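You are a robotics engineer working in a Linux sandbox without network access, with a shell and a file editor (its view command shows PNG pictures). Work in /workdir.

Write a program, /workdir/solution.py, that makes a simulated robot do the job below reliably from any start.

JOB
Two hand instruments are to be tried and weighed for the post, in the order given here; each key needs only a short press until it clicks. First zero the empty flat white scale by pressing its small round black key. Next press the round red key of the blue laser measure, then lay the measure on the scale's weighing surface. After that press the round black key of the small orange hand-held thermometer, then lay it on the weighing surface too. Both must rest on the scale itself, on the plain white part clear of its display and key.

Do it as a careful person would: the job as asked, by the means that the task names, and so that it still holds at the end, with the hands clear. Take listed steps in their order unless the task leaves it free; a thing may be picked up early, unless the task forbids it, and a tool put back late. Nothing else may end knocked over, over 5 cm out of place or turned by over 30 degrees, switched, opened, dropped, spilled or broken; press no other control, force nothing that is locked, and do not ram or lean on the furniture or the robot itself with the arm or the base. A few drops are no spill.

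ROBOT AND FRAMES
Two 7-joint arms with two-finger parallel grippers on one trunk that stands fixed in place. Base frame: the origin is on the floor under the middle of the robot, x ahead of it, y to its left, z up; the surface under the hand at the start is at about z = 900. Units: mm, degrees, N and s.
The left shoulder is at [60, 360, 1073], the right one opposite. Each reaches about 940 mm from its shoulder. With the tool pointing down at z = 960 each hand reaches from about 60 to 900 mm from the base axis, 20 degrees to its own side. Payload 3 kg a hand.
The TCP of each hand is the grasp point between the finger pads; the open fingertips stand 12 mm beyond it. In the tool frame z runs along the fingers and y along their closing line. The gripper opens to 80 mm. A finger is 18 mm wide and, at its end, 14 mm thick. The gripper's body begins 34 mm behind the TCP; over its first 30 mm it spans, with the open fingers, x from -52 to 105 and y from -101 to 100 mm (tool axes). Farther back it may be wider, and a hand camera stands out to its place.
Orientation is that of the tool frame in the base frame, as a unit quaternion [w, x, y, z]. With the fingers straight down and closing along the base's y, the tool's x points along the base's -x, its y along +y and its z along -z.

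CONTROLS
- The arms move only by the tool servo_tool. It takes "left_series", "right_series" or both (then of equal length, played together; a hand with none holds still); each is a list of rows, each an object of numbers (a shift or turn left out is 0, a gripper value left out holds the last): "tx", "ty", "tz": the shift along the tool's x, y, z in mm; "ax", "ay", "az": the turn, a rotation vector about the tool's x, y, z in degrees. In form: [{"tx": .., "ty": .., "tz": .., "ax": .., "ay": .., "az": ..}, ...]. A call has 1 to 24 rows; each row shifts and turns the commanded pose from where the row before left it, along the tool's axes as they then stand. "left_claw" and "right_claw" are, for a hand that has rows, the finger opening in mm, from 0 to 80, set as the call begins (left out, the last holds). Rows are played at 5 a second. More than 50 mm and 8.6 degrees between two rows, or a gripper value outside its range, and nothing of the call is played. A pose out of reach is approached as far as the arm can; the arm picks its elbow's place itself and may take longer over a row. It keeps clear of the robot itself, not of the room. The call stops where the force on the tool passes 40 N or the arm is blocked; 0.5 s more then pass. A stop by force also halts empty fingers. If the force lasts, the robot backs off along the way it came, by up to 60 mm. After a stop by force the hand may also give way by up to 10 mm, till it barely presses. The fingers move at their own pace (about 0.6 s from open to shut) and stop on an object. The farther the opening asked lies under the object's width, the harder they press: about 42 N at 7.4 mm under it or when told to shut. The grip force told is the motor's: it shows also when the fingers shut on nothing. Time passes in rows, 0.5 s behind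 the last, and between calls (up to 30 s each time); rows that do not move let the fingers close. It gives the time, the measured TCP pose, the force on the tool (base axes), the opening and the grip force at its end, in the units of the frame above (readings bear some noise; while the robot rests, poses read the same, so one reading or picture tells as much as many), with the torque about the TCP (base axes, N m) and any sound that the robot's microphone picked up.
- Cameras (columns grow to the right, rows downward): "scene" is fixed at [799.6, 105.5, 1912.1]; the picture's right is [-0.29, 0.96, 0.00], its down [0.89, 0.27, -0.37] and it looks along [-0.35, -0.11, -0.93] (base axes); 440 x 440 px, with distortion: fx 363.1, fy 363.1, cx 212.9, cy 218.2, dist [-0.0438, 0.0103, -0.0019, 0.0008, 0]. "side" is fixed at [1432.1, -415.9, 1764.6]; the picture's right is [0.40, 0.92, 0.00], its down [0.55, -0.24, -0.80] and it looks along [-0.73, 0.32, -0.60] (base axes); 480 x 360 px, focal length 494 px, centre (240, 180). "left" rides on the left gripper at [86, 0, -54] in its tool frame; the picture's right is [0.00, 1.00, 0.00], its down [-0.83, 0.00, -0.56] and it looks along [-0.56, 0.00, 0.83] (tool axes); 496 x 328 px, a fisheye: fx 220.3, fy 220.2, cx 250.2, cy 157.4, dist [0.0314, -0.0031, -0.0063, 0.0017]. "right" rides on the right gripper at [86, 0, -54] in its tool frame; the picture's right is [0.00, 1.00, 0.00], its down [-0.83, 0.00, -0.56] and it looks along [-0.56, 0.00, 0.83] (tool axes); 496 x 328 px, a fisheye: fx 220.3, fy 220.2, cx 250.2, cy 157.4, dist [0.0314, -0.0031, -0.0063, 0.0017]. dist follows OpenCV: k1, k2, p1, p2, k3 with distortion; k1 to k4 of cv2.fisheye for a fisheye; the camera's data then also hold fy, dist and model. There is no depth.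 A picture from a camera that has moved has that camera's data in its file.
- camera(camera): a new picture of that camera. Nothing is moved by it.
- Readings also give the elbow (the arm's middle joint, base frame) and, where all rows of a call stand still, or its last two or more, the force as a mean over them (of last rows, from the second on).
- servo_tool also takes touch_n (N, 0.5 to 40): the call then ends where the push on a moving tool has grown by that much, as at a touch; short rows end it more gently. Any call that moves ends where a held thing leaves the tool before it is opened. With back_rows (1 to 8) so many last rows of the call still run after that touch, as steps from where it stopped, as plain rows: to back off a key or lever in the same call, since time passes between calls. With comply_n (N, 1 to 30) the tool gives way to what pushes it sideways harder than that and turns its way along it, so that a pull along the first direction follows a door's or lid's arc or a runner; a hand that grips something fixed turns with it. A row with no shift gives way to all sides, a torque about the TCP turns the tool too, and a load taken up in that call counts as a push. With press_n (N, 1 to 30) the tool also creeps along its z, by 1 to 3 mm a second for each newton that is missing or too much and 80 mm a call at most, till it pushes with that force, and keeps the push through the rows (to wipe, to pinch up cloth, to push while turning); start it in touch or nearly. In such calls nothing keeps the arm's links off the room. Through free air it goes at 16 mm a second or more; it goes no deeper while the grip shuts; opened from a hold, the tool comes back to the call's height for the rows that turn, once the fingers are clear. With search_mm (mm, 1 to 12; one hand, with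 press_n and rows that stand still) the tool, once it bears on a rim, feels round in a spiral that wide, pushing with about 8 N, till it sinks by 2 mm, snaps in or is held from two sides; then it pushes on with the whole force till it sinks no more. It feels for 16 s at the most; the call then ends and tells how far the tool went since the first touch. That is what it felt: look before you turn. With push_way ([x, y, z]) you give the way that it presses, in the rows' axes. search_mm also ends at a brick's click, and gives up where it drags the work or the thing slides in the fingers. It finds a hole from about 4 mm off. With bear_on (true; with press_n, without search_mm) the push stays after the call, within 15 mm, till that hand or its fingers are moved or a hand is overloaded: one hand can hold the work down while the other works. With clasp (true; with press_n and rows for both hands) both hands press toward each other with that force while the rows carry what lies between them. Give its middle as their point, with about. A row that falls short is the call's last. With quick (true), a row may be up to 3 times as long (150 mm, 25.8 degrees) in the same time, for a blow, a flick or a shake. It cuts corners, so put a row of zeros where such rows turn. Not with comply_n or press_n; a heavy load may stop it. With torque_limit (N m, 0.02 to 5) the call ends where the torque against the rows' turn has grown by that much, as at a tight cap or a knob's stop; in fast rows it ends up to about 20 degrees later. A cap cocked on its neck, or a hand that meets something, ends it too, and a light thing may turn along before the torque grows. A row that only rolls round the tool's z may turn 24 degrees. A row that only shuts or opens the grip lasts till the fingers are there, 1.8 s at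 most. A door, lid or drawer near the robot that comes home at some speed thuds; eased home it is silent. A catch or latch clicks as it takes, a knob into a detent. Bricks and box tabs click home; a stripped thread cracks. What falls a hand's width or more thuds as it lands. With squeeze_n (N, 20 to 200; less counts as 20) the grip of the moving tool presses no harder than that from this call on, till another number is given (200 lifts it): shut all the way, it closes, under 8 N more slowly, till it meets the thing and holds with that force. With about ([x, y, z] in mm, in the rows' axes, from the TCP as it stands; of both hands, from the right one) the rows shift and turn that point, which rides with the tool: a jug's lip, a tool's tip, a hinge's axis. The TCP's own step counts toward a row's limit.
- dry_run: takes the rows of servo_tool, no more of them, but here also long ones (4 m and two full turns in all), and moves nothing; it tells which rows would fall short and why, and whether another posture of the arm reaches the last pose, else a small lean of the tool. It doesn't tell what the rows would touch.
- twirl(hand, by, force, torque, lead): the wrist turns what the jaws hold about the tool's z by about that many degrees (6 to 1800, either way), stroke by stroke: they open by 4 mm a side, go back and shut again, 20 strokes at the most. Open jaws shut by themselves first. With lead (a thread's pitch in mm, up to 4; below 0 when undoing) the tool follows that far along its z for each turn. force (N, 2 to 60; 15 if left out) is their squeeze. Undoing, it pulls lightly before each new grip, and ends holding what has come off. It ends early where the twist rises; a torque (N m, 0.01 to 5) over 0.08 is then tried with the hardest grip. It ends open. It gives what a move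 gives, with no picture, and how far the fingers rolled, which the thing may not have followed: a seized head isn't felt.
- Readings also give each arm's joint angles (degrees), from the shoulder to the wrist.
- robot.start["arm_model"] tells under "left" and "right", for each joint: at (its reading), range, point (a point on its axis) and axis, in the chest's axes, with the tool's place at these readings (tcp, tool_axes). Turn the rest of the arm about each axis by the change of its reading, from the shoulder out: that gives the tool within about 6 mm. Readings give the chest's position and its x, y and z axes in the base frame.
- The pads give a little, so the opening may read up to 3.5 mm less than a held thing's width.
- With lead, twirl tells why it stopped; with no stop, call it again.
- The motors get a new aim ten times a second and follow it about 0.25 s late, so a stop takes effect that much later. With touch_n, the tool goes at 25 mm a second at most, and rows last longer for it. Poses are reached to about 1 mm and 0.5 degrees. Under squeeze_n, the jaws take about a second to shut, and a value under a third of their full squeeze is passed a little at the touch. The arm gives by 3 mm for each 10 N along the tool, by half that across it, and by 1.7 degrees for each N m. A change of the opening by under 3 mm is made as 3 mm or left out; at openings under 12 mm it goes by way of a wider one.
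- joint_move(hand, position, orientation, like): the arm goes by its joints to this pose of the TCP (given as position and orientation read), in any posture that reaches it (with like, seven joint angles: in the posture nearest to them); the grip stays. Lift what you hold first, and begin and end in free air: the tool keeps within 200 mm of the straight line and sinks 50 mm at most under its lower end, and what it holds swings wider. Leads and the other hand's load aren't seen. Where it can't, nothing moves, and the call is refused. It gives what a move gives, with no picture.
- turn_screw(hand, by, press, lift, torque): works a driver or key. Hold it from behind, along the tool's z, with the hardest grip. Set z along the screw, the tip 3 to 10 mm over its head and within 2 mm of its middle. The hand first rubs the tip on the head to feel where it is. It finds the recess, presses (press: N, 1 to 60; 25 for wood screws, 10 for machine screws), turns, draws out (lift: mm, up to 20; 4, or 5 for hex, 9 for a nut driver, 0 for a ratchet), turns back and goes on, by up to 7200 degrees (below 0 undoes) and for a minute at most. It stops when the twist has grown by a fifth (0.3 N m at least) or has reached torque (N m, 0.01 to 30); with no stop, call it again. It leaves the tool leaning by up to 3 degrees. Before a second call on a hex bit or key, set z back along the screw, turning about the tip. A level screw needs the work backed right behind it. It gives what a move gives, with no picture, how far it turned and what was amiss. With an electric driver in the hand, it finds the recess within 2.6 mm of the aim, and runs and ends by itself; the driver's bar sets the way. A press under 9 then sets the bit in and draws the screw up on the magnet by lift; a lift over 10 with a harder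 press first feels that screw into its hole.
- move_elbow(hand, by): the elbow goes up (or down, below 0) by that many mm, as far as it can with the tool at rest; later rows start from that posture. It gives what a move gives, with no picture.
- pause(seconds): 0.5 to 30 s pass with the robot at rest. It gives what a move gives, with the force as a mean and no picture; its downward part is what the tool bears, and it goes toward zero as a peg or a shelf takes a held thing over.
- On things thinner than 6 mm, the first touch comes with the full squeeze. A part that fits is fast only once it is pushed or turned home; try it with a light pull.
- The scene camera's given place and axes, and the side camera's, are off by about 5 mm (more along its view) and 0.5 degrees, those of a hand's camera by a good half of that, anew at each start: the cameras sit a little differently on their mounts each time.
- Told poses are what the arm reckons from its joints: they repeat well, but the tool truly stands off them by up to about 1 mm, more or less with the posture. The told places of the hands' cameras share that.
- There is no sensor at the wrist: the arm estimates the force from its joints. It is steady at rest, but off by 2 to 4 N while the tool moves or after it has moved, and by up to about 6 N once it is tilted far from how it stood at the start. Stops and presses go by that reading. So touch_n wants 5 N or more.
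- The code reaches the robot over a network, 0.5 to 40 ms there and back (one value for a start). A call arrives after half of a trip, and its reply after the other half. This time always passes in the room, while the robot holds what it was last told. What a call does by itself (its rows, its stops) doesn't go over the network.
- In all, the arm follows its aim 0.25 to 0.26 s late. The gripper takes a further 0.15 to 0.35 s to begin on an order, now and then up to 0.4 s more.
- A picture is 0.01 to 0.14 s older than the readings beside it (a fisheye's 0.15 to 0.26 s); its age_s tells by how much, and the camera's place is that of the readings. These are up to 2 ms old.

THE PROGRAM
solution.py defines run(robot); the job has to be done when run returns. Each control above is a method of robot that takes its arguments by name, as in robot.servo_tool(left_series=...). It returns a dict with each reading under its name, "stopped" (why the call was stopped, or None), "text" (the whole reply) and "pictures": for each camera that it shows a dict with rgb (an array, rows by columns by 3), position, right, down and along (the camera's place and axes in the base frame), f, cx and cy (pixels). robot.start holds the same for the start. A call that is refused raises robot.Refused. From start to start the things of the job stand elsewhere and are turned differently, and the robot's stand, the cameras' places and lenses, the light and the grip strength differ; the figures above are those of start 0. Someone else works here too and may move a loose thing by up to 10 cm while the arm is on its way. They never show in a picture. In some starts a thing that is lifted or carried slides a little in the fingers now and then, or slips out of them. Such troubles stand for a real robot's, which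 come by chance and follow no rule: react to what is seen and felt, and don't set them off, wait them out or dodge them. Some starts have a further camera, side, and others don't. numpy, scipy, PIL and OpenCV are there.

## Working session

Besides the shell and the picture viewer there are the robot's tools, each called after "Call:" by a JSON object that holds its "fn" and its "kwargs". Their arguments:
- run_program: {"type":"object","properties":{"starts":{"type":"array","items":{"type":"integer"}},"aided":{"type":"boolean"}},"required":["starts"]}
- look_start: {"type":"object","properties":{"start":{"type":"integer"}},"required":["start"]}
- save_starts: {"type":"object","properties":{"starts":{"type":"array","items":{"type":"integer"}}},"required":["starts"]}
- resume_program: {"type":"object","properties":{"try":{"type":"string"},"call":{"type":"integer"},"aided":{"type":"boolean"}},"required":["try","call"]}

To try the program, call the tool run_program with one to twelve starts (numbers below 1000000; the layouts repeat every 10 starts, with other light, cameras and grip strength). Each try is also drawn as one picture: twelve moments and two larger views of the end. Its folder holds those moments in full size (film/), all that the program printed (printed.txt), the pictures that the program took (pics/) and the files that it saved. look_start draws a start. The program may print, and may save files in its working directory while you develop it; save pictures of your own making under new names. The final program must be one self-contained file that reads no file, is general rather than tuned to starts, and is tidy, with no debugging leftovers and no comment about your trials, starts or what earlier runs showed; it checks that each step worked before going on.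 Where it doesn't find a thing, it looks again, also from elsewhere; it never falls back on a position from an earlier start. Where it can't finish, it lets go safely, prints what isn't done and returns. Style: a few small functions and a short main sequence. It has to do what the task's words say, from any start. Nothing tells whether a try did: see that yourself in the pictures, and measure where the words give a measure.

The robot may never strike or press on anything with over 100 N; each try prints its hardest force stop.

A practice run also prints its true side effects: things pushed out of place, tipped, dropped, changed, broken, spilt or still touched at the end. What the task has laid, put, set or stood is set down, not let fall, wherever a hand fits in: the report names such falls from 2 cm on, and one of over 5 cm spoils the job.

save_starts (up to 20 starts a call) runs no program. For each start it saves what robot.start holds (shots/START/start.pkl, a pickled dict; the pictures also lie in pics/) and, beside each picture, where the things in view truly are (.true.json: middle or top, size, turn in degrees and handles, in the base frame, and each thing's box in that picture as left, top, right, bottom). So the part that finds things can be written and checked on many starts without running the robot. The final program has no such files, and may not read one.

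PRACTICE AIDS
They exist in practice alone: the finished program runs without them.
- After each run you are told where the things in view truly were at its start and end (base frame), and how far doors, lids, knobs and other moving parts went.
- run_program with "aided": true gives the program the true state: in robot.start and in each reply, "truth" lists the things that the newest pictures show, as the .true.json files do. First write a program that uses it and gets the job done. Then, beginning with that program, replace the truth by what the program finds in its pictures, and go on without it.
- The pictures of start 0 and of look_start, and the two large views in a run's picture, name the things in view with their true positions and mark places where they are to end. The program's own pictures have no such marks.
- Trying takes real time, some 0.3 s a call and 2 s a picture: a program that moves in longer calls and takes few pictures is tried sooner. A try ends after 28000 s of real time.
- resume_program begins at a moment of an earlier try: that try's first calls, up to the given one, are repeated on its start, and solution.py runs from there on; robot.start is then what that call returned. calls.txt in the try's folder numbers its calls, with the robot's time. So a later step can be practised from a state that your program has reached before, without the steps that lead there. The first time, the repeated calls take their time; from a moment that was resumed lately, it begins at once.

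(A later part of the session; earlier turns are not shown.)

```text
truly, at the start (base frame, mm): grout scale tare button middle [524.0, -55.0, 919.0], slid to -0.0 (shut 0.0, open 2.0); laser measure key middle [572.0, -142.0, 932.0], slid to -0.0 (shut 0.0, open 3.0); laser measure middle [584.0, -145.0, 914.0], turned -105.0 degrees; grout scale pan top [628.0, 0.0, 918.0], turned -90.0 degrees; thermometer key middle [564.0, 235.0, 936.0], slid to -0.0 (shut 0.0, open 3.0); infrared thermometer middle [574.0, 218.0, 916.0], turned -150.0 degrees; first batten screw middle [785.0, 310.0, 956.0], slid to 0.0 (shut 0.0, open 29.0); second batten screw middle [785.0, 230.0, 956.0], slid to 0.0 (shut 0.0, open 29.0); fixing batten middle [785.0, 230.0, 920.0], turned -90.0 degrees; third batten screw middle [785.0, 150.0, 956.0], slid to 0.0 (shut 0.0, open 29.0); grout scale middle [610.0, 0.0, 909.0], turned -90.0 degrees; pinned back panel middle [815.0, 520.0, 916.0], turned -90.0 degrees; first old screw middle [900.0, 250.0, 930.0], slid to 18.6 (shut 0.0, open 19.0); second old screw middle [900.0, 210.0, 930.0], slid to 18.6 (shut 0.0, open 19.0); old cabinet rail middle [900.0, 230.0, 919.0], turned -90.0 degrees; moisture meter switch middle [792.0, -347.0, 932.0], slid to 0.0 (shut 0.0, open 12.0)
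truly, at the end (base frame, mm): grout scale tare button middle [524.0, -55.0, 919.0], slid to -0.0 (shut 0.0, open 2.0); laser measure key middle [615.0, -42.0, 950.0], slid to -0.0 (shut 0.0, open 3.0); laser measure middle [627.0, -42.0, 932.0], turned -90.0 degrees; grout scale pan top [628.0, 0.0, 918.0], turned -90.0 degrees; thermometer key middle [608.0, 42.0, 954.0], slid to -0.0 (shut 0.0, open 3.0); infrared thermometer middle [628.0, 42.0, 934.0], turned -90.0 degrees; first batten screw middle [785.0, 310.0, 956.0], slid to 0.0 (shut 0.0, open 29.0); second batten screw middle [785.0, 230.0, 956.0], slid to 0.0 (shut 0.0, open 29.0); moisture meter switch middle [792.0, -347.0, 932.0], slid to 0.0 (shut 0.0, open 12.0); third batten screw middle [785.0, 150.0, 956.0], slid to 0.0 (shut 0.0, open 29.0); fixing batten middle [785.0, 230.0, 920.0], turned -90.0 degrees; pipe detector switch middle [785.0, -438.0, 938.0], slid to 0.0 (shut 0.0, open 12.0); moisture meter middle [827.0, -351.0, 913.0], turned -96.0 degrees; pipe detector middle [830.0, -435.0, 916.0], turned -87.0 degrees; grout scale middle [610.0, 0.0, 909.0], turned -90.0 degrees; first old screw middle [900.0, 250.0, 930.0], slid to 18.6 (shut 0.0, open 19.0)
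truly, parts that move: grout scale tare button slides from 0 (shut) to 2 (open) mm: -0 at the start, -0 to -0 on the way, -0 at the end; laser measure key slides from 0 (shut) to 3 (open) mm: -0 at the start, -0 to -0 on the way, -0 at the end; thermometer key slides from 0 (shut) to 3 (open) mm: -0 at the start, -0 to -0 on the way, -0 at the end; first batten screw slides from 0 (shut) to 29 (open) mm: 0 at the start, 0 to 0 on the way, 0 at the end; second batten screw slides from 0 (shut) to 29 (open) mm: 0 at the start, 0 to 0 on the way, 0 at the end; third batten screw slides from 0 (shut) to 29 (open) mm: 0 at the start, 0 to 0 on the way, 0 at the end; first old screw slides from 0 (shut) to 19 (open) mm: 18.6 at the start, 18.6 to 18.6 on the way, 18.6 at the end; second old screw slides from 0 (shut) to 19 (open) mm: 18.6 at the start, 18.6 to 18.6 on the way, 18.6 at the end
.0]
40.0 above [563.6, 234.3, 1067.8] [-2.8, 1.8, -1.3] 0.0 22.9 None []
   look infrared thermometer key 130 [574.0, 218.0, 916.0] -150.0 0 [900.0, 933.0] [564.0, 235.0, 936.0]
40.9 above [564.7, 234.7, 988.1] [-1.0, 0.9, -0.3] 0.0 23.6 None []
   look infrared thermometer key 50 [574.0, 218.0, 916.0] -150.0 0 [900.0, 933.0] [564.0, 235.0, 936.0]
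41.6 near [563.6, 235.4, 960.2] [-1.1, 0.7, -1.2] 0.0 22.9 None []
45.9 press [563.8, 235.4, 967.3] [-0.1, -0.5, -0.6] 0.0 23.3 None ['a touch in row 14; it went on from row 18', 'heard: click']
47.1 pregrip [573.9, 218.6, 1003.1] [-1.8, 0.5, -0.5] 63.2 0.0 None []
   look infrared thermometer pregrip [574.0, 218.0, 916.0] -150.0 0 [900.0, 933.0] [564.0, 235.0, 936.0]
48.1 pregrip2 [573.7, 217.7, 950.9] [-1.5, 1.5, 0.5] 63.2 0.1 None []
50.4 down [574.5, 217.8, 916.9] [-1.6, -0.1, -2.4] 63.2 0.1 None []
52.4 grip [574.1, 218.3, 918.3] [-1.3, 1.3, -0.4] 45.0 29.7 None []
   look infrared thermometer gripped [574.0, 218.0, 917.0] -150.0 0 [900.0, 933.0] [564.0, 235.0, 936.0]
53.9 lifted [573.3, 218.3, 960.4] [-1.7, 0.1, -3.5] 45.0 30.1 None []
   look infrared thermometer lifted [573.0, 218.0, 958.0] -150.0 0 [942.0, 975.0] [564.0, 235.0, 977.0]
56.0 beside [628.4, 152.0, 960.0] [-0.7, 1.6, -2.1] 45.0 29.9 None []
   look infrared thermometer beside [628.0, 151.0, 958.0] -91.0 0 [941.0, 975.0] [608.0, 152.0, 977.0]
57.8 over [628.9, 42.0, 952.0] [-2.4, 0.5, -1.3] 45.0 29.8 None []
   look infrared thermometer over [629.0, 42.0, 950.0] -90.0 1 [933.0, 967.0] [609.0, 42.0, 969.0]
61.4 lower [628.1, 42.2, 936.4] [-2.3, 0.8, -1.9] 45.0 30.4 stopped in row 16 (left hand): the force on the tool changed by as much as was asked; the commanded pose now lies on the row's line, as far along as the tool got ["stopped in row 16 (left hand): the force on the tool changed by as much as was asked; the commanded pose now lies on the row's line, as far along as the tool got"]
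   look infrared thermometer down [628.0, 42.0, 935.0] -90.0 0 [918.0, 951.0] [608.0, 42.0, 954.0]
63.1 open [628.2, 42.2, 936.5] [-2.7, 0.0, -0.9] 55.0 0.1 None []
64.5 up [627.8, 42.3, 986.2] [-3.1, 1.1, -1.2] 55.0 0.1 None []
65.6 up [588.2, 41.7, 1095.8] [0.1, -1.2, -0.4] 80.0 0.1 None []
   look infrared thermometer left high [628.0, 42.0, 934.0] -90.0 0 [918.0, 951.0] [608.0, 42.0, 954.0]
67.5 away [560.6, 300.6, 1220.7] [-1.8, 0.4, -1.8] 80.0 0.1 None []
   look infrared thermometer parked [628.0, 42.0, 934.0] -90.0 0 [918.0, 951.0] [608.0, 42.0, 954.0]

start 4: the program ran to its end; ended at 75 s after 63 calls; force stops 0; side effects: none; picture: runs/003_start4/film.png
truly, at the start (base frame, mm): grout scale tare button middle [624.0, -55.0, 919.0], slid to -0.0 (shut 0.0, open 2.0); laser measure key middle [787.0, -231.0, 932.0], slid to -0.0 (shut 0.0, open 3.0); laser measure middle [788.0, -219.0, 914.0], turned -7.0 degrees; grout scale pan top [728.0, 0.0, 918.0], turned -90.0 degrees; thermometer key middle [670.0, 421.0, 936.0], slid to -0.0 (shut 0.0, open 3.0); infrared thermometer middle [666.0, 402.0, 916.0], turned 168.0 degrees; grout scale middle [710.0, 0.0, 909.0], turned -90.0 degrees; first batten screw middle [885.0, 310.0, 956.0], slid to 0.0 (shut 0.0, open 29.0); second batten screw middle [885.0, 230.0, 956.0], slid to 0.0 (shut 0.0, open 29.0); third batten screw middle [885.0, 150.0, 956.0], slid to 0.0 (shut 0.0, open 29.0); fixing batten middle [885.0, 230.0, 920.0], turned -90.0 degrees; moisture meter switch middle [892.0, -347.0, 932.0], slid to 0.0 (shut 0.0, open 12.0)
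truly, at the end (base frame, mm): grout scale tare button middle [624.0, -55.0, 919.0], slid to -0.0 (shut 0.0, open 2.0); laser measure key middle [715.0, -42.0, 950.0], slid to -0.0 (shut 0.0, open 3.0); laser measure middle [727.0, -42.0, 932.0], turned -90.0 degrees; grout scale pan top [728.0, 0.0, 918.0], turned -90.0 degrees; thermometer key middle [748.0, 41.0, 954.0], slid to -0.0 (shut 0.0, open 3.0); infrared thermometer middle [728.0, 41.0, 934.0], turned 90.0 degrees; first batten screw middle [885.0, 310.0, 956.0], slid to 0.0 (shut 0.0, open 29.0); second batten screw middle [885.0, 230.0, 956.0], slid to 0.0 (shut 0.0, open 29.0); moisture meter switch middle [892.0, -347.0, 932.0], slid to 0.0 (shut 0.0, open 12.0); third batten screw middle [885.0, 150.0, 956.0], slid to 0.0 (shut 0.0, open 29.0)
truly, parts that move: grout scale tare button slides from 0 (shut) to 2 (open) mm: -0 at the start, -0 to -0 on the way, -0 at the end; laser measure key slides from 0 (shut) to 3 (open) mm: -0 at the start, -0 to -0 on the way, -0 at the end; thermometer key slides from 0 (shut) to 3 (open) mm: -0 at the start, -0 to -0 on the way, -0 at the end; first batten screw slides from 0 (shut) to 29 (open) mm: 0 at the start, 0 to 0 on the way, 0 at the end; second batten screw slides from 0 (shut) to 29 (open) mm: 0 at the start, 0 to 0 on the way, 0 at the end; third batten screw slides from 0 (shut) to 29 (open) mm: 0 at the start, 0 to 0 on the way, 0 at the end; moisture meter switch slides from 0 (shut) to 12 (open) mm: 0 at the start, 0 to 0 on the way, 0 at the end; fitting bench right drawer slides from 0 (shut) to 310 (open) mm: 0 at the start, 0 to 0 on the way, 0 at the end
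, -42.0, 950.0]
46.3 above [669.8, 420.1, 1068.5] [-2.0, -0.4, -0.3] 0.0 28.9 None []
   look infrared thermometer key 130 [666.0, 402.0, 916.0] 168.0 0 [900.0, 933.0] [670.0, 421.0, 936.0]
47.2 above [669.7, 421.8, 987.7] [-0.1, -0.9, -1.8] 0.0 29.1 None []
   look infrared thermometer key 50 [666.0, 402.0, 916.0] 168.0 0 [900.0, 933.0] [670.0, 421.0, 936.0]
48.0 near [669.7, 421.0, 960.5] [0.1, -0.5, -3.2] 0.0 28.4 None []
52.6 press [670.0, 420.9, 966.5] [0.1, -0.7, -1.8] 0.0 28.8 None ['a touch in row 16; it went on from row 19', 'heard: click']
53.8 pregrip [666.1, 402.1, 1003.6] [-1.4, 0.5, 0.1] 63.2 0.0 None []
   look infrared thermometer pregrip [666.0, 402.0, 916.0] 168.0 0 [900.0, 933.0] [670.0, 421.0, 936.0]
54.8 pregrip2 [666.1, 402.5, 951.4] [0.6, -0.3, 0.6] 63.2 0.1 None []
57.1 down [666.3, 401.2, 917.9] [0.7, -1.2, 0.0] 63.2 0.0 None []
59.1 grip [665.5, 401.9, 918.1] [1.4, -1.3, -0.3] 44.9 36.9 None []
   look infrared thermometer gripped [666.0, 402.0, 917.0] 168.0 0 [900.0, 933.0] [670.0, 422.0, 936.0]
60.6 lifted [666.8, 401.8, 960.0] [0.2, -0.9, -2.8] 44.9 36.6 None []
   look infrared thermometer lifted [667.0, 402.0, 959.0] 168.0 0 [942.0, 975.0] [671.0, 422.0, 978.0]
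63.7 beside [728.5, 152.6, 959.6] [-0.7, 0.4, -3.1] 44.9 36.9 None []
   look infrared thermometer beside [729.0, 153.0, 958.0] 91.0 0 [941.0, 975.0] [749.0, 153.0, 977.0]
65.4 over [727.3, 42.9, 952.5] [0.1, 0.7, -2.2] 44.9 36.7 None []
   look infrared thermometer over [728.0, 43.0, 951.0] 90.0 0 [934.0, 968.0] [748.0, 43.0, 970.0]
69.1 lower [727.9, 41.1, 936.1] [-0.6, 1.6, -2.0] 44.9 37.0 stopped in row 16 (left hand): the force on the tool changed by as much as was asked; the commanded pose now lies on the row's line, as far along as the tool got ["stopped in row 16 (left hand): the force on the tool changed by as much as was asked; the commanded pose now lies on the row's line, as far along as the tool got"]
   look infrared thermometer down [728.0, 41.0, 935.0] 90.0 0 [918.0, 951.0] [748.0, 41.0, 954.0]
71.0 open [727.9, 41.1, 936.1] [-1.2, 1.3, -1.6] 55.0 0.1 None []
72.3 up [727.2, 41.3, 986.3] [0.2, -0.3, -0.6] 55.0 0.0 None []
73.4 up [687.1, 41.1, 1094.6] [-0.4, -0.1, -2.5] 80.0 0.1 None []
   look infrared thermometer left high [728.0, 41.0, 934.0] 90.0 0 [918.0, 951.0] [748.0, 41.0, 954.0]
75.4 away [559.3, 299.6, 1221.0] [0.6, -0.1, -2.2] 80.0 0.0 None []
   look infrared thermometer parked [728.0, 41.0, 934.0] 90.0 0 [918.0, 951.0] [748.0, 41.0, 954.0]

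start 5: the program ran to its end; ended at 89 s after 81 calls; force stops 0; side effects: none; picture: runs/003_start5/film.png
truly, at the start (base frame, mm): grout scale tare button middle [574.0, -55.0, 919.0], slid to -0.0 (shut 0.0, open 2.0); laser measure key middle [606.0, -274.0, 932.0], slid to -0.0 (shut 0.0, open 3.0); laser measure middle [602.0, -262.0, 914.0], turned 17.0 degrees; grout scale pan top [678.0, 0.0, 918.0], turned -90.0 degrees; thermometer key middle [626.0, 348.0, 936.0], slid to -0.0 (shut 0.0, open 3.0); infrared thermometer middle [623.0, 328.0, 916.0], turned 170.0 degrees; grout scale middle [660.0, 0.0, 909.0], turned -90.0 degrees; moisture meter switch middle [842.0, -347.0, 932.0], slid to 0.0 (shut 0.0, open 12.0); second batten screw middle [835.0, 230.0, 956.0], slid to 0.0 (shut 0.0, open 29.0); first batten screw middle [835.0, 310.0, 956.0], slid to 0.0 (shut 0.0, open 29.0); third batten screw middle [835.0, 150.0, 956.0], slid to 0.0 (shut 0.0, open 29.0); fixing batten middle [835.0, 230.0, 920.0], turned -90.0 degrees; pipe detector switch middle [835.0, -438.0, 938.0], slid to 0.0 (shut 0.0, open 12.0); moisture meter middle [877.0, -351.0, 913.0], turned -96.0 degrees; marked side panel middle [885.0, -65.0, 909.0], turned -90.0 degrees; pipe detector middle [880.0, -435.0, 916.0], turned -87.0 degrees
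truly, at the end (base frame, mm): grout scale tare button middle [574.0, -55.0, 919.0], slid to -0.0 (shut 0.0, open 2.0); laser measure key middle [690.0, -42.0, 950.0], slid to -0.0 (shut 0.0, open 3.0); laser measure middle [678.0, -42.0, 932.0], turned 90.0 degrees; grout scale pan top [678.0, 0.0, 918.0], turned -90.0 degrees; thermometer key middle [697.0, 42.0, 954.0], slid to -0.0 (shut 0.0, open 3.0); infrared thermometer middle [677.0, 42.0, 934.0], turned 90.0 degrees; first batten screw middle [835.0, 310.0, 956.0], slid to 0.0 (shut 0.0, open 29.0); second batten screw middle [835.0, 230.0, 956.0], slid to 0.0 (shut 0.0, open 29.0); moisture meter switch middle [842.0, -347.0, 932.0], slid to 0.0 (shut 0.0, open 12.0); third batten screw middle [835.0, 150.0, 956.0], slid to 0.0 (shut 0.0, open 29.0); fixing batten middle [835.0, 230.0, 920.0], turned -90.0 degrees; pipe detector switch middle [835.0, -438.0, 938.0], slid to 0.0 (shut 0.0, open 12.0); moisture meter middle [877.0, -351.0, 913.0], turned -96.0 degrees; grout scale middle [660.0, 0.0, 909.0], turned -90.0 degrees
truly, parts that move: grout scale tare button slides from 0 (shut) to 2 (open) mm: -0 at the start, -0 to -0 on the way, -0 at the end; laser measure key slides from 0 (shut) to 3 (open) mm: -0 at the start, -0 to -0 on the way, -0 at the end; thermometer key slides from 0 (shut) to 3 (open) mm: -0 at the start, -0 to -0 on the way, -0 at the end; moisture meter switch slides from 0 (shut) to 12 (open) mm: 0 at the start, 0 to 0 on the way, 0 at the end; second batten screw slides from 0 (shut) to 29 (open) mm: 0 at the start, 0 to 0 on the way, 0 at the end; first batten screw slides from 0 (shut) to 29 (open) mm: 0 at the start, 0 to 0 on the way, 0 at the end; third batten screw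 slides from 0 (shut) to 29 (open) mm: 0 at the start, 0 to 0 on the way, 0 at the end; pipe detector switch slides from 0 (shut) to 12 (open) mm: 0 at the start, 0 to 0 on the way, 0 at the end
90.0, -42.0, 950.0]
60.6 above [625.6, 347.7, 1068.5] [1.8, -2.7, 1.3] 0.0 21.0 None []
   look infrared thermometer key 130 [623.0, 328.0, 916.0] 170.0 0 [900.0, 933.0] [626.0, 348.0, 936.0]
61.6 above [626.7, 348.0, 988.5] [0.9, -2.6, -0.5] 0.0 21.5 None []
   look infrared thermometer key 50 [623.0, 328.0, 916.0] 170.0 0 [900.0, 933.0] [626.0, 348.0, 936.0]
62.4 near [625.8, 348.3, 959.8] [0.5, -2.3, -0.7] 0.0 20.9 None []
66.7 press [625.9, 347.5, 966.9] [0.9, -1.0, -1.5] 0.0 21.1 None ['a touch in row 15; it went on from row 18', 'heard: click']
67.9 pregrip [622.3, 328.4, 1003.3] [1.7, -2.1, -0.4] 62.9 0.1 None []
   look infrared thermometer pregrip [623.0, 328.0, 916.0] 170.0 0 [900.0, 933.0] [626.0, 347.0, 936.0]
68.9 pregrip2 [624.2, 328.0, 951.6] [1.0, -1.2, 1.4] 62.9 0.0 None []
71.2 down [623.4, 327.5, 917.9] [0.8, -1.4, 0.1] 62.9 0.0 None []
72.8 grip [622.3, 328.3, 918.0] [0.7, -1.8, -0.1] 45.1 27.0 None []
   look infrared thermometer gripped [622.0, 328.0, 917.0] 170.0 0 [900.0, 933.0] [626.0, 348.0, 936.0]
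74.3 lifted [623.0, 328.6, 959.9] [1.4, -0.5, -1.9] 45.1 27.4 None []
   look infrared thermometer lifted [623.0, 328.0, 959.0] 170.0 0 [942.0, 976.0] [626.0, 348.0, 978.0]
77.1 beside [678.6, 151.6, 960.6] [-0.6, -0.7, -2.6] 45.1 27.0 None []
   look infrared thermometer beside [678.0, 152.0, 959.0] 91.0 0 [943.0, 976.0] [698.0, 152.0, 978.0]
78.9 over [677.5, 41.7, 952.1] [2.8, -1.7, -2.8] 45.1 26.8 None []
   look infrared thermometer over [677.0, 41.0, 951.0] 90.0 0 [934.0, 968.0] [697.0, 41.0, 970.0]
82.4 lower [677.8, 41.7, 935.9] [2.1, -2.0, 0.9] 45.1 27.2 stopped in row 15 (left hand): the force on the tool changed by as much as was asked; the commanded pose now lies on the row's line, as far along as the tool got ["stopped in row 15 (left hand): the force on the tool changed by as much as was asked; the commanded pose now lies on the row's line, as far along as the tool got"]
   look infrared thermometer down [677.0, 42.0, 935.0] 90.0 0 [918.0, 951.0] [697.0, 42.0, 954.0]
84.3 open [677.8, 41.7, 935.9] [2.0, -2.0, 1.0] 55.1 0.1 None []
85.7 up [677.5, 41.6, 986.2] [1.4, -1.5, -1.1] 55.1 0.2 None []
86.8 up [637.6, 42.7, 1095.1] [1.2, -1.2, 0.2] 79.9 0.1 None []
   look infrared thermometer left high [677.0, 42.0, 934.0] 90.0 0 [918.0, 951.0] [697.0, 42.0, 954.0]
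88.8 away [560.2, 299.3, 1221.8] [0.7, -1.3, -2.1] 79.9 0.0 None []
   look infrared thermometer parked [677.0, 42.0, 934.0] 90.0 0 [918.0, 951.0] [697.0, 42.0, 954.0]

start 6: the program ran to its end; ended at 70 s after 63 calls; force stops 0; side effects: none; picture: runs/003_start6/film.png
truly, at the start (base frame, mm): grout scale tare button middle [574.0, -5.0, 919.0], slid to -0.0 (shut 0.0, open 2.0); laser measure key middle [748.0, -274.0, 932.0], slid to -0.0 (shut 0.0, open 3.0); laser measure middle [736.0, -272.0, 914.0], turned 82.0 degrees; grout scale pan top [678.0, 50.0, 918.0], turned -90.0 degrees; thermometer key middle [739.0, 262.0, 936.0], slid to -0.0 (shut 0.0, open 3.0); infrared thermometer middle [723.0, 250.0, 916.0], turned 128.0 degrees; moisture meter switch middle [842.0, -297.0, 932.0], slid to 0.0 (shut 0.0, open 12.0); grout scale middle [660.0, 50.0, 909.0], turned -90.0 degrees; pipe detector switch middle [835.0, -388.0, 938.0], slid to 0.0 (shut 0.0, open 12.0); third batten screw middle [835.0, 200.0, 956.0], slid to 0.0 (shut 0.0, open 29.0); moisture meter middle [877.0, -301.0, 913.0], turned -96.0 degrees; second batten screw middle [835.0, 280.0, 956.0], slid to 0.0 (shut 0.0, open 29.0); first batten screw middle [835.0, 360.0, 956.0], slid to 0.0 (shut 0.0, open 29.0); fixing batten middle [835.0, 280.0, 920.0], turned -90.0 degrees; pipe detector middle [880.0, -385.0, 916.0], turned -87.0 degrees; marked side panel middle [885.0, -15.0, 909.0], turned -90.0 degrees
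truly, at the end (base frame, mm): grout scale tare button middle [574.0, -5.0, 919.0], slid to -0.0 (shut 0.0, open 2.0); laser measure key middle [690.0, 8.0, 950.0], slid to -0.0 (shut 0.0, open 3.0); laser measure middle [678.0, 8.0, 932.0], turned 90.0 degrees; grout scale pan top [678.0, 50.0, 918.0], turned -90.0 degrees; thermometer key middle [698.0, 92.0, 954.0], slid to -0.0 (shut 0.0, open 3.0); infrared thermometer middle [678.0, 92.0, 934.0], turned 90.0 degrees; first batten screw middle [835.0, 360.0, 956.0], slid to 0.0 (shut 0.0, open 29.0); moisture meter switch middle [842.0, -297.0, 932.0], slid to 0.0 (shut 0.0, open 12.0); pipe detector switch middle [835.0, -388.0, 938.0], slid to 0.0 (shut 0.0, open 12.0); fixing batten middle [835.0, 280.0, 920.0], turned -90.0 degrees; grout scale middle [660.0, 50.0, 909.0], turned -90.0 degrees; moisture meter middle [877.0, -301.0, 913.0], turned -96.0 degrees; pipe detector middle [880.0, -385.0, 916.0], turned -87.0 degrees
truly, parts that move: grout scale tare button slides from 0 (shut) to 2 (open) mm: -0 at the start, -0 to -0 on the way, -0 at the end; laser measure key slides from 0 (shut) to 3 (open) mm: -0 at the start, -0 to -0 on the way, -0 at the end; thermometer key slides from 0 (shut) to 3 (open) mm: -0 at the start, -0 to -0 on the way, -0 at the end; moisture meter switch slides from 0 (shut) to 12 (open) mm: 0 at the start, 0 to 0 on the way, 0 at the end; pipe detector switch slides from 0 (shut) to 12 (open) mm: 0 at the start, 0 to 0 on the way, 0 at the end; third batten screw slides from 0 (shut) to 29 (open) mm: 0 at the start, 0 to 0 on the way, 0 at the end; second batten screw slides from 0 (shut) to 29 (open) mm: 0 at the start, 0 to 0 on the way, 0 at the end; first batten screw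 slides from 0 (shut) to 29 (open) mm: 0 at the start, 0 to 0 on the way, 0 at the end
 950.0]
43.1 above [738.6, 261.2, 1068.7] [-0.5, -1.0, -1.7] 0.0 19.8 None []
   look infrared thermometer key 130 [723.0, 250.0, 916.0] 128.0 0 [900.0, 933.0] [739.0, 262.0, 936.0]
44.0 above [739.3, 262.9, 988.3] [-1.3, -1.3, -0.6] 0.0 19.6 None []
   look infrared thermometer key 50 [723.0, 250.0, 916.0] 128.0 0 [900.0, 933.0] [739.0, 262.0, 936.0]
44.8 near [738.2, 261.6, 959.5] [-0.2, -0.2, 2.7] 0.0 19.5 None []
49.6 press [739.4, 261.6, 956.8] [-2.1, -2.0, 0.1] 0.0 19.6 None ['a touch in row 18; it went on from row 19', 'heard: click']
50.5 pregrip [722.5, 251.0, 1002.5] [0.7, -2.3, -0.6] 62.4 0.0 None []
   look infrared thermometer pregrip [723.0, 250.0, 916.0] 128.0 0 [900.0, 933.0] [739.0, 262.0, 936.0]
51.4 pregrip2 [723.3, 249.4, 951.6] [-1.2, 0.5, -1.4] 62.4 0.1 None []
53.7 down [722.8, 250.0, 918.0] [-1.3, 0.9, 1.4] 62.4 0.0 None []
55.2 grip [722.8, 250.2, 918.0] [-1.3, 1.9, 1.6] 44.9 24.8 None []
   look infrared thermometer gripped [723.0, 250.0, 917.0] 128.0 0 [900.0, 933.0] [738.0, 262.0, 936.0]
56.7 lifted [722.8, 250.4, 960.2] [-1.5, -0.6, -2.5] 44.9 24.9 None []
   look infrared thermometer lifted [723.0, 250.0, 959.0] 128.0 0 [942.0, 975.0] [739.0, 262.0, 978.0]
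58.3 beside [678.2, 202.1, 960.4] [-1.3, -1.4, -0.2] 44.9 24.6 None []
   look infrared thermometer beside [678.0, 202.0, 959.0] 90.0 1 [942.0, 976.0] [698.0, 202.0, 978.0]
60.0 over [677.9, 92.1, 952.3] [-2.3, -1.9, -2.4] 44.9 24.5 None []
   look infrared thermometer over [678.0, 92.0, 951.0] 90.0 0 [934.0, 968.0] [698.0, 92.0, 970.0]
63.6 lower [678.2, 92.1, 935.9] [-2.1, -2.1, -2.2] 44.9 24.9 stopped in row 15 (left hand): the force on the tool changed by as much as was asked; the commanded pose now lies on the row's line, as far along as the tool got ["stopped in row 15 (left hand): the force on the tool changed by as much as was asked; the commanded pose now lies on the row's line, as far along as the tool got"]
   look infrared thermometer down [678.0, 92.0, 935.0] 90.0 0 [918.0, 951.0] [698.0, 92.0, 954.0]
65.7 open [678.2, 92.1, 935.9] [-1.7, -2.0, -1.9] 55.1 0.0 None []
67.0 up [677.4, 92.4, 985.6] [-0.1, 0.2, -0.2] 55.1 0.1 None []
68.1 up [638.8, 92.1, 1096.1] [-1.1, -2.1, -2.2] 79.9 0.0 None []
   look infrared thermometer left high [678.0, 92.0, 934.0] 90.0 0 [918.0, 951.0] [698.0, 92.0, 954.0]
70.0 away [559.8, 299.9, 1219.7] [-2.2, -1.9, -0.4] 79.9 0.1 None []
   look infrared thermometer parked [678.0, 92.0, 934.0] 90.0 0 [918.0, 951.0] [698.0, 92.0, 954.0]

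start 7: the program ran to its end; ended at 75 s after 67 calls; force stops 0; side effects: none; picture: runs/003_start7/film.png
truly, at the start (base frame, mm): grout scale tare button middle [624.0, -5.0, 919.0], slid to -0.0 (shut 0.0, open 2.0); laser measure key middle [657.0, -140.0, 932.0], slid to -0.0 (shut 0.0, open 3.0); laser measure middle [645.0, -143.0, 914.0], turned 106.0 degrees; grout scale pan top [728.0, 50.0, 918.0], turned -90.0 degrees; thermometer key middle [786.0, 319.0, 936.0], slid to -0.0 (shut 0.0, open 3.0); infrared thermometer middle [775.0, 302.0, 916.0], turned 146.0 degrees; grout scale middle [710.0, 50.0, 909.0], turned -90.0 degrees
truly, at the end (base frame, mm): grout scale tare button middle [624.0, -5.0, 919.0], slid to -0.0 (shut 0.0, open 2.0); laser measure key middle [740.0, 8.0, 950.0], slid to -0.0 (shut 0.0, open 3.0); laser measure middle [728.0, 8.0, 932.0], turned 90.0 degrees; grout scale pan top [728.0, 50.0, 918.0], turned -90.0 degrees; thermometer key middle [748.0, 92.0, 954.0], slid to -0.0 (shut 0.0, open 3.0); infrared thermometer middle [728.0, 92.0, 934.0], turned 90.0 degrees; grout scale middle [710.0, 50.0, 909.0], turned -90.0 degrees; pipe detector switch middle [885.0, -387.0, 938.0], slid to 0.0 (shut 0.0, open 12.0); moisture meter switch middle [892.0, -297.0, 932.0], slid to 0.0 (shut 0.0, open 12.0); fixing batten middle [885.0, 280.0, 920.0], turned -90.0 degrees
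truly, parts that move: grout scale tare button slides from 0 (shut) to 2 (open) mm: -0 at the start, -0 to -0 on the way, -0 at the end; laser measure key slides from 0 (shut) to 3 (open) mm: -0 at the start, -0 to -0 on the way, -0 at the end; thermometer key slides from 0 (shut) to 3 (open) mm: -0 at the start, -0 to -0 on the way, -0 at the end; pipe detector switch slides from 0 (shut) to 12 (open) mm: 0 at the start, 0 to 0 on the way, 0 at the end; moisture meter switch slides from 0 (shut) to 12 (open) mm: 0 at the start, 0 to 0 on the way, 0 at the end; third batten screw slides from 0 (shut) to 29 (open) mm: 0 at the start, 0 to 0 on the way, 0 at the end; second batten screw slides from 0 (shut) to 29 (open) mm: 0 at the start, 0 to 0 on the way, 0 at the end; first batten screw slides from 0 (shut) to 29 (open) mm: 0 at the start, 0 to 0 on the way, 0 at the end
.0, 331.0, 936.0]
45.1 above [783.7, 331.2, 987.6] [-0.8, 0.4, -0.7] 0.0 22.7 None []
   look infrared thermometer key 50 [760.0, 400.0, 916.0] 145.0 0 [900.0, 933.0] [771.0, 416.0, 936.0]
46.9 above [770.8, 414.9, 987.6] [-0.5, 0.5, -0.3] 0.0 22.6 None []
   look infrared thermometer key 50 [760.0, 400.0, 916.0] 145.0 0 [900.0, 933.0] [771.0, 416.0, 936.0]
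48.4 near [770.9, 416.7, 959.7] [0.9, 0.2, -1.1] 0.0 23.0 None []
52.6 press [771.0, 417.1, 966.7] [-0.4, 0.2, -0.7] 0.0 22.6 None ['a touch in row 14; it went on from row 18', 'heard: click']
54.5 pregrip [759.7, 399.8, 1003.6] [0.5, 0.6, -1.7] 63.3 0.0 None []
   look infrared thermometer pregrip [760.0, 400.0, 916.0] 145.0 0 [900.0, 933.0] [771.0, 416.0, 936.0]
55.5 pregrip2 [760.4, 400.1, 951.2] [0.2, 0.9, -0.7] 63.3 0.1 None []
57.8 down [760.2, 400.2, 917.8] [0.6, 0.2, -0.7] 63.3 0.1 None []
59.3 grip [760.4, 400.3, 918.0] [-0.7, -0.6, -0.3] 45.1 29.2 None []
   look infrared thermometer gripped [760.0, 400.0, 917.0] 145.0 0 [900.0, 933.0] [772.0, 416.0, 936.0]
61.0 lifted [759.3, 399.5, 959.7] [0.2, -0.4, -3.3] 45.1 28.9 None []
   look infrared thermometer lifted [759.0, 399.0, 958.0] 145.0 0 [941.0, 975.0] [770.0, 415.0, 977.0]
63.5 beside [728.6, 202.0, 959.9] [0.1, 0.4, -1.9] 45.1 28.5 None []
   look infrared thermometer beside [728.0, 202.0, 958.0] 90.0 0 [941.0, 975.0] [748.0, 202.0, 977.0]
65.4 over [729.2, 92.3, 952.9] [-0.8, -0.4, -1.9] 45.1 28.9 None []
   look infrared thermometer over [729.0, 92.0, 951.0] 90.0 0 [934.0, 968.0] [749.0, 92.0, 970.0]
68.9 lower [728.0, 91.4, 936.1] [-0.7, -0.6, -0.5] 45.1 29.4 stopped in row 15 (left hand): the force on the tool changed by as much as was asked; the commanded pose now lies on the row's line, as far along as the tool got ["stopped in row 15 (left hand): the force on the tool changed by as much as was asked; the commanded pose now lies on the row's line, as far along as the tool got"]
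   look infrared thermometer down [728.0, 91.0, 935.0] 90.0 0 [918.0, 951.0] [748.0, 92.0, 954.0]
70.7 open [728.0, 91.5, 936.1] [-1.0, -0.1, -0.6] 55.1 0.0 None []
72.0 up [728.0, 91.7, 986.1] [-1.1, 0.2, -0.7] 55.1 0.1 None []
73.1 up [687.8, 92.2, 1095.8] [0.3, -0.6, -1.4] 79.9 0.1 None []
   look infrared thermometer left high [728.0, 92.0, 934.0] 90.0 0 [918.0, 951.0] [748.0, 92.0, 954.0]
75.1 away [560.0, 299.1, 1220.4] [0.7, -0.7, -2.0] 79.9 0.0 None []
   look infrared thermometer parked [728.0, 92.0, 934.0] 90.0 0 [918.0, 951.0] [748.0, 92.0, 954.0]

start 8: the program ran to its end; ended at 73 s after 63 calls; force stops 0; side effects: none; picture: runs/003_start8/film.png
truly, at the start (base frame, mm): grout scale tare button middle [624.0, -5.0, 919.0], slid to -0.0 (shut 0.0, open 2.0); laser measure key middle [629.0, -224.0, 932.0], slid to -0.0 (shut 0.0, open 3.0); laser measure middle [632.0, -212.0, 914.0], turned -14.0 degrees; grout scale pan top [728.0, 50.0, 918.0], turned -90.0 degrees; thermometer key middle [718.0, 213.0, 936.0], slid to -0.0 (shut 0.0, open 3.0); infrared thermometer middle [704.0, 228.0, 916.0], turned 43.0 degrees; grout scale middle [710.0, 50.0, 909.0], turned -90.0 degrees; second batten screw middle [885.0, 280.0, 956.0], slid to 0.0 (shut 0.0, open 29.0); third batten screw middle [885.0, 200.0, 956.0], slid to 0.0 (shut 0.0, open 29.0)
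truly, at the end (base frame, mm): grout scale tare button middle [624.0, -5.0, 919.0], slid to -0.0 (shut 0.0, open 2.0); laser measure key middle [717.0, 8.0, 950.0], slid to -0.0 (shut 0.0, open 3.0); laser measure middle [729.0, 8.0, 932.0], turned -90.0 degrees; grout scale pan top [728.0, 50.0, 918.0], turned -90.0 degrees; thermometer key middle [747.0, 91.0, 954.0], slid to -0.0 (shut 0.0, open 3.0); infrared thermometer middle [727.0, 91.0, 934.0], turned 90.0 degrees; second batten screw middle [885.0, 280.0, 956.0], slid to 0.0 (shut 0.0, open 29.0); first batten screw middle [885.0, 360.0, 956.0], slid to 0.0 (shut 0.0, open 29.0); grout scale middle [710.0, 50.0, 909.0], turned -90.0 degrees; third batten screw middle [885.0, 200.0, 956.0], slid to 0.0 (shut 0.0, open 29.0); pipe detector switch middle [885.0, -388.0, 938.0], slid to 0.0 (shut 0.0, open 12.0); moisture meter switch middle [892.0, -297.0, 932.0], slid to 0.0 (shut 0.0, open 12.0); fixing batten middle [885.0, 280.0, 920.0], turned -90.0 degrees
truly, parts that move: grout scale tare button slides from 0 (shut) to 2 (open) mm: -0 at the start, -0 to -0 on the way, -0 at the end; laser measure key slides from 0 (shut) to 3 (open) mm: -0 at the start, -0 to -0 on the way, -0 at the end; thermometer key slides from 0 (shut) to 3 (open) mm: -0 at the start, -0 to -0 on the way, -0 at the end; second batten screw slides from 0 (shut) to 29 (open) mm: 0 at the start, 0 to 0 on the way, 0 at the end; third batten screw slides from 0 (shut) to 29 (open) mm: 0 at the start, 0 to 0 on the way, 0 at the end; pipe detector switch slides from 0 (shut) to 12 (open) mm: 0 at the start, 0 to 0 on the way, 0 at the end; first batten screw slides from 0 (shut) to 29 (open) mm: 0 at the start, 0 to 0 on the way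, 0 at the end; moisture meter switch slides from 0 (shut) to 12 (open) mm: 0 at the start, 0 to 0 on the way, 0 at the end
918.0, 947.0] [717.0, 8.0, 950.0]
44.0 above [717.8, 213.0, 1068.8] [-0.8, 0.0, -0.5] 0.0 23.9 None []
   look infrared thermometer key 130 [704.0, 228.0, 916.0] 43.0 0 [900.0, 933.0] [718.0, 213.0, 936.0]
45.0 above [717.8, 213.3, 988.2] [1.0, 1.3, -0.4] 0.0 23.3 None []
   look infrared thermometer key 50 [704.0, 228.0, 916.0] 43.0 0 [900.0, 933.0] [718.0, 213.0, 936.0]
45.8 near [719.0, 212.6, 960.7] [-0.1, -0.7, -0.8] 0.0 23.5 None []
50.4 press [717.8, 213.9, 966.6] [1.2, 0.3, -1.5] 0.0 23.3 None ['a touch in row 16; it went on from row 19', 'heard: click']
51.7 pregrip [704.1, 228.7, 1003.7] [0.6, 0.9, -0.3] 63.2 0.0 None []
   look infrared thermometer pregrip [704.0, 228.0, 916.0] 43.0 0 [900.0, 933.0] [717.0, 214.0, 936.0]
52.6 pregrip2 [703.7, 227.7, 950.9] [0.9, -0.1, 0.7] 63.2 0.0 None []
55.0 down [704.2, 227.7, 917.6] [0.3, 0.5, 0.8] 63.2 0.0 None []
57.0 grip [704.0, 227.7, 917.6] [-0.1, -0.1, 0.7] 45.1 30.7 None []
   look infrared thermometer gripped [704.0, 228.0, 917.0] 43.0 0 [900.0, 933.0] [717.0, 214.0, 936.0]
58.6 lifted [703.7, 227.9, 960.3] [0.5, 1.1, -2.6] 45.1 31.1 None []
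   look infrared thermometer lifted [703.0, 229.0, 960.0] 43.0 0 [943.0, 976.0] [717.0, 214.0, 979.0]
60.4 beside [728.6, 202.6, 960.2] [0.2, 0.6, -0.6] 45.1 31.1 None []
   look infrared thermometer beside [728.0, 202.0, 959.0] 90.0 0 [942.0, 976.0] [748.0, 202.0, 979.0]
62.1 over [727.9, 91.7, 952.1] [0.9, 1.6, -1.8] 45.1 31.5 None []
   look infrared thermometer over [727.0, 91.0, 951.0] 90.0 0 [934.0, 968.0] [747.0, 91.0, 970.0]
66.0 lower [728.3, 91.7, 935.4] [-0.2, 1.2, 0.5] 45.1 31.1 stopped in row 16 (left hand): the force on the tool changed by as much as was asked; the commanded pose now lies on the row's line, as far along as the tool got ["stopped in row 16 (left hand): the force on the tool changed by as much as was asked; the commanded pose now lies on the row's line, as far along as the tool got"]
   look infrared thermometer down [727.0, 91.0, 935.0] 90.0 0 [918.0, 951.0] [747.0, 91.0, 954.0]
68.0 open [728.3, 91.7, 935.4] [0.3, 1.2, 0.5] 55.1 0.1 None []
69.3 up [727.9, 91.9, 985.8] [0.2, 0.6, -1.8] 55.1 0.0 None []
70.4 up [688.1, 91.0, 1094.1] [0.3, 0.4, -0.7] 79.9 0.1 None []
   look infrared thermometer left high [727.0, 91.0, 934.0] 90.0 0 [918.0, 951.0] [747.0, 91.0, 954.0]
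73.2 away [561.1, 299.1, 1221.0] [0.1, 1.2, -0.6] 79.9 0.1 None []
   look infrared thermometer parked [727.0, 91.0, 934.0] 90.0 0 [918.0, 951.0] [747.0, 91.0, 954.0]

start 9: the program ran to its end; ended at 88 s after 77 calls; force stops 0; side effects: none; picture: runs/003_start9/film.png
truly, at the start (base frame, mm): grout scale tare button middle [524.0, -105.0, 919.0], slid to -0.0 (shut 0.0, open 2.0); laser measure key middle [620.0, -327.0, 932.0], slid to -0.0 (shut 0.0, open 3.0); laser measure middle [622.0, -339.0, 914.0], turned -171.0 degrees; grout scale pan top [628.0, -50.0, 918.0], turned -90.0 degrees; thermometer key middle [584.0, 327.0, 936.0], slid to -0.0 (shut 0.0, open 3.0); infrared thermometer middle [596.0, 343.0, 916.0], turned -38.0 degrees; moisture meter switch middle [792.0, -397.0, 932.0], slid to 0.0 (shut 0.0, open 12.0); pipe detector switch middle [785.0, -488.0, 938.0], slid to 0.0 (shut 0.0, open 12.0); moisture meter middle [827.0, -401.0, 913.0], turned -96.0 degrees; grout scale middle [610.0, -50.0, 909.0], turned -90.0 degrees; second batten screw middle [785.0, 180.0, 956.0], slid to 0.0 (shut 0.0, open 29.0); third batten screw middle [785.0, 100.0, 956.0], slid to 0.0 (shut 0.0, open 29.0); first batten screw middle [785.0, 260.0, 956.0], slid to 0.0 (shut 0.0, open 29.0); pipe detector middle [830.0, -485.0, 916.0], turned -87.0 degrees; fixing batten middle [785.0, 180.0, 920.0], turned -90.0 degrees; marked side panel middle [835.0, -115.0, 909.0], turned -90.0 degrees
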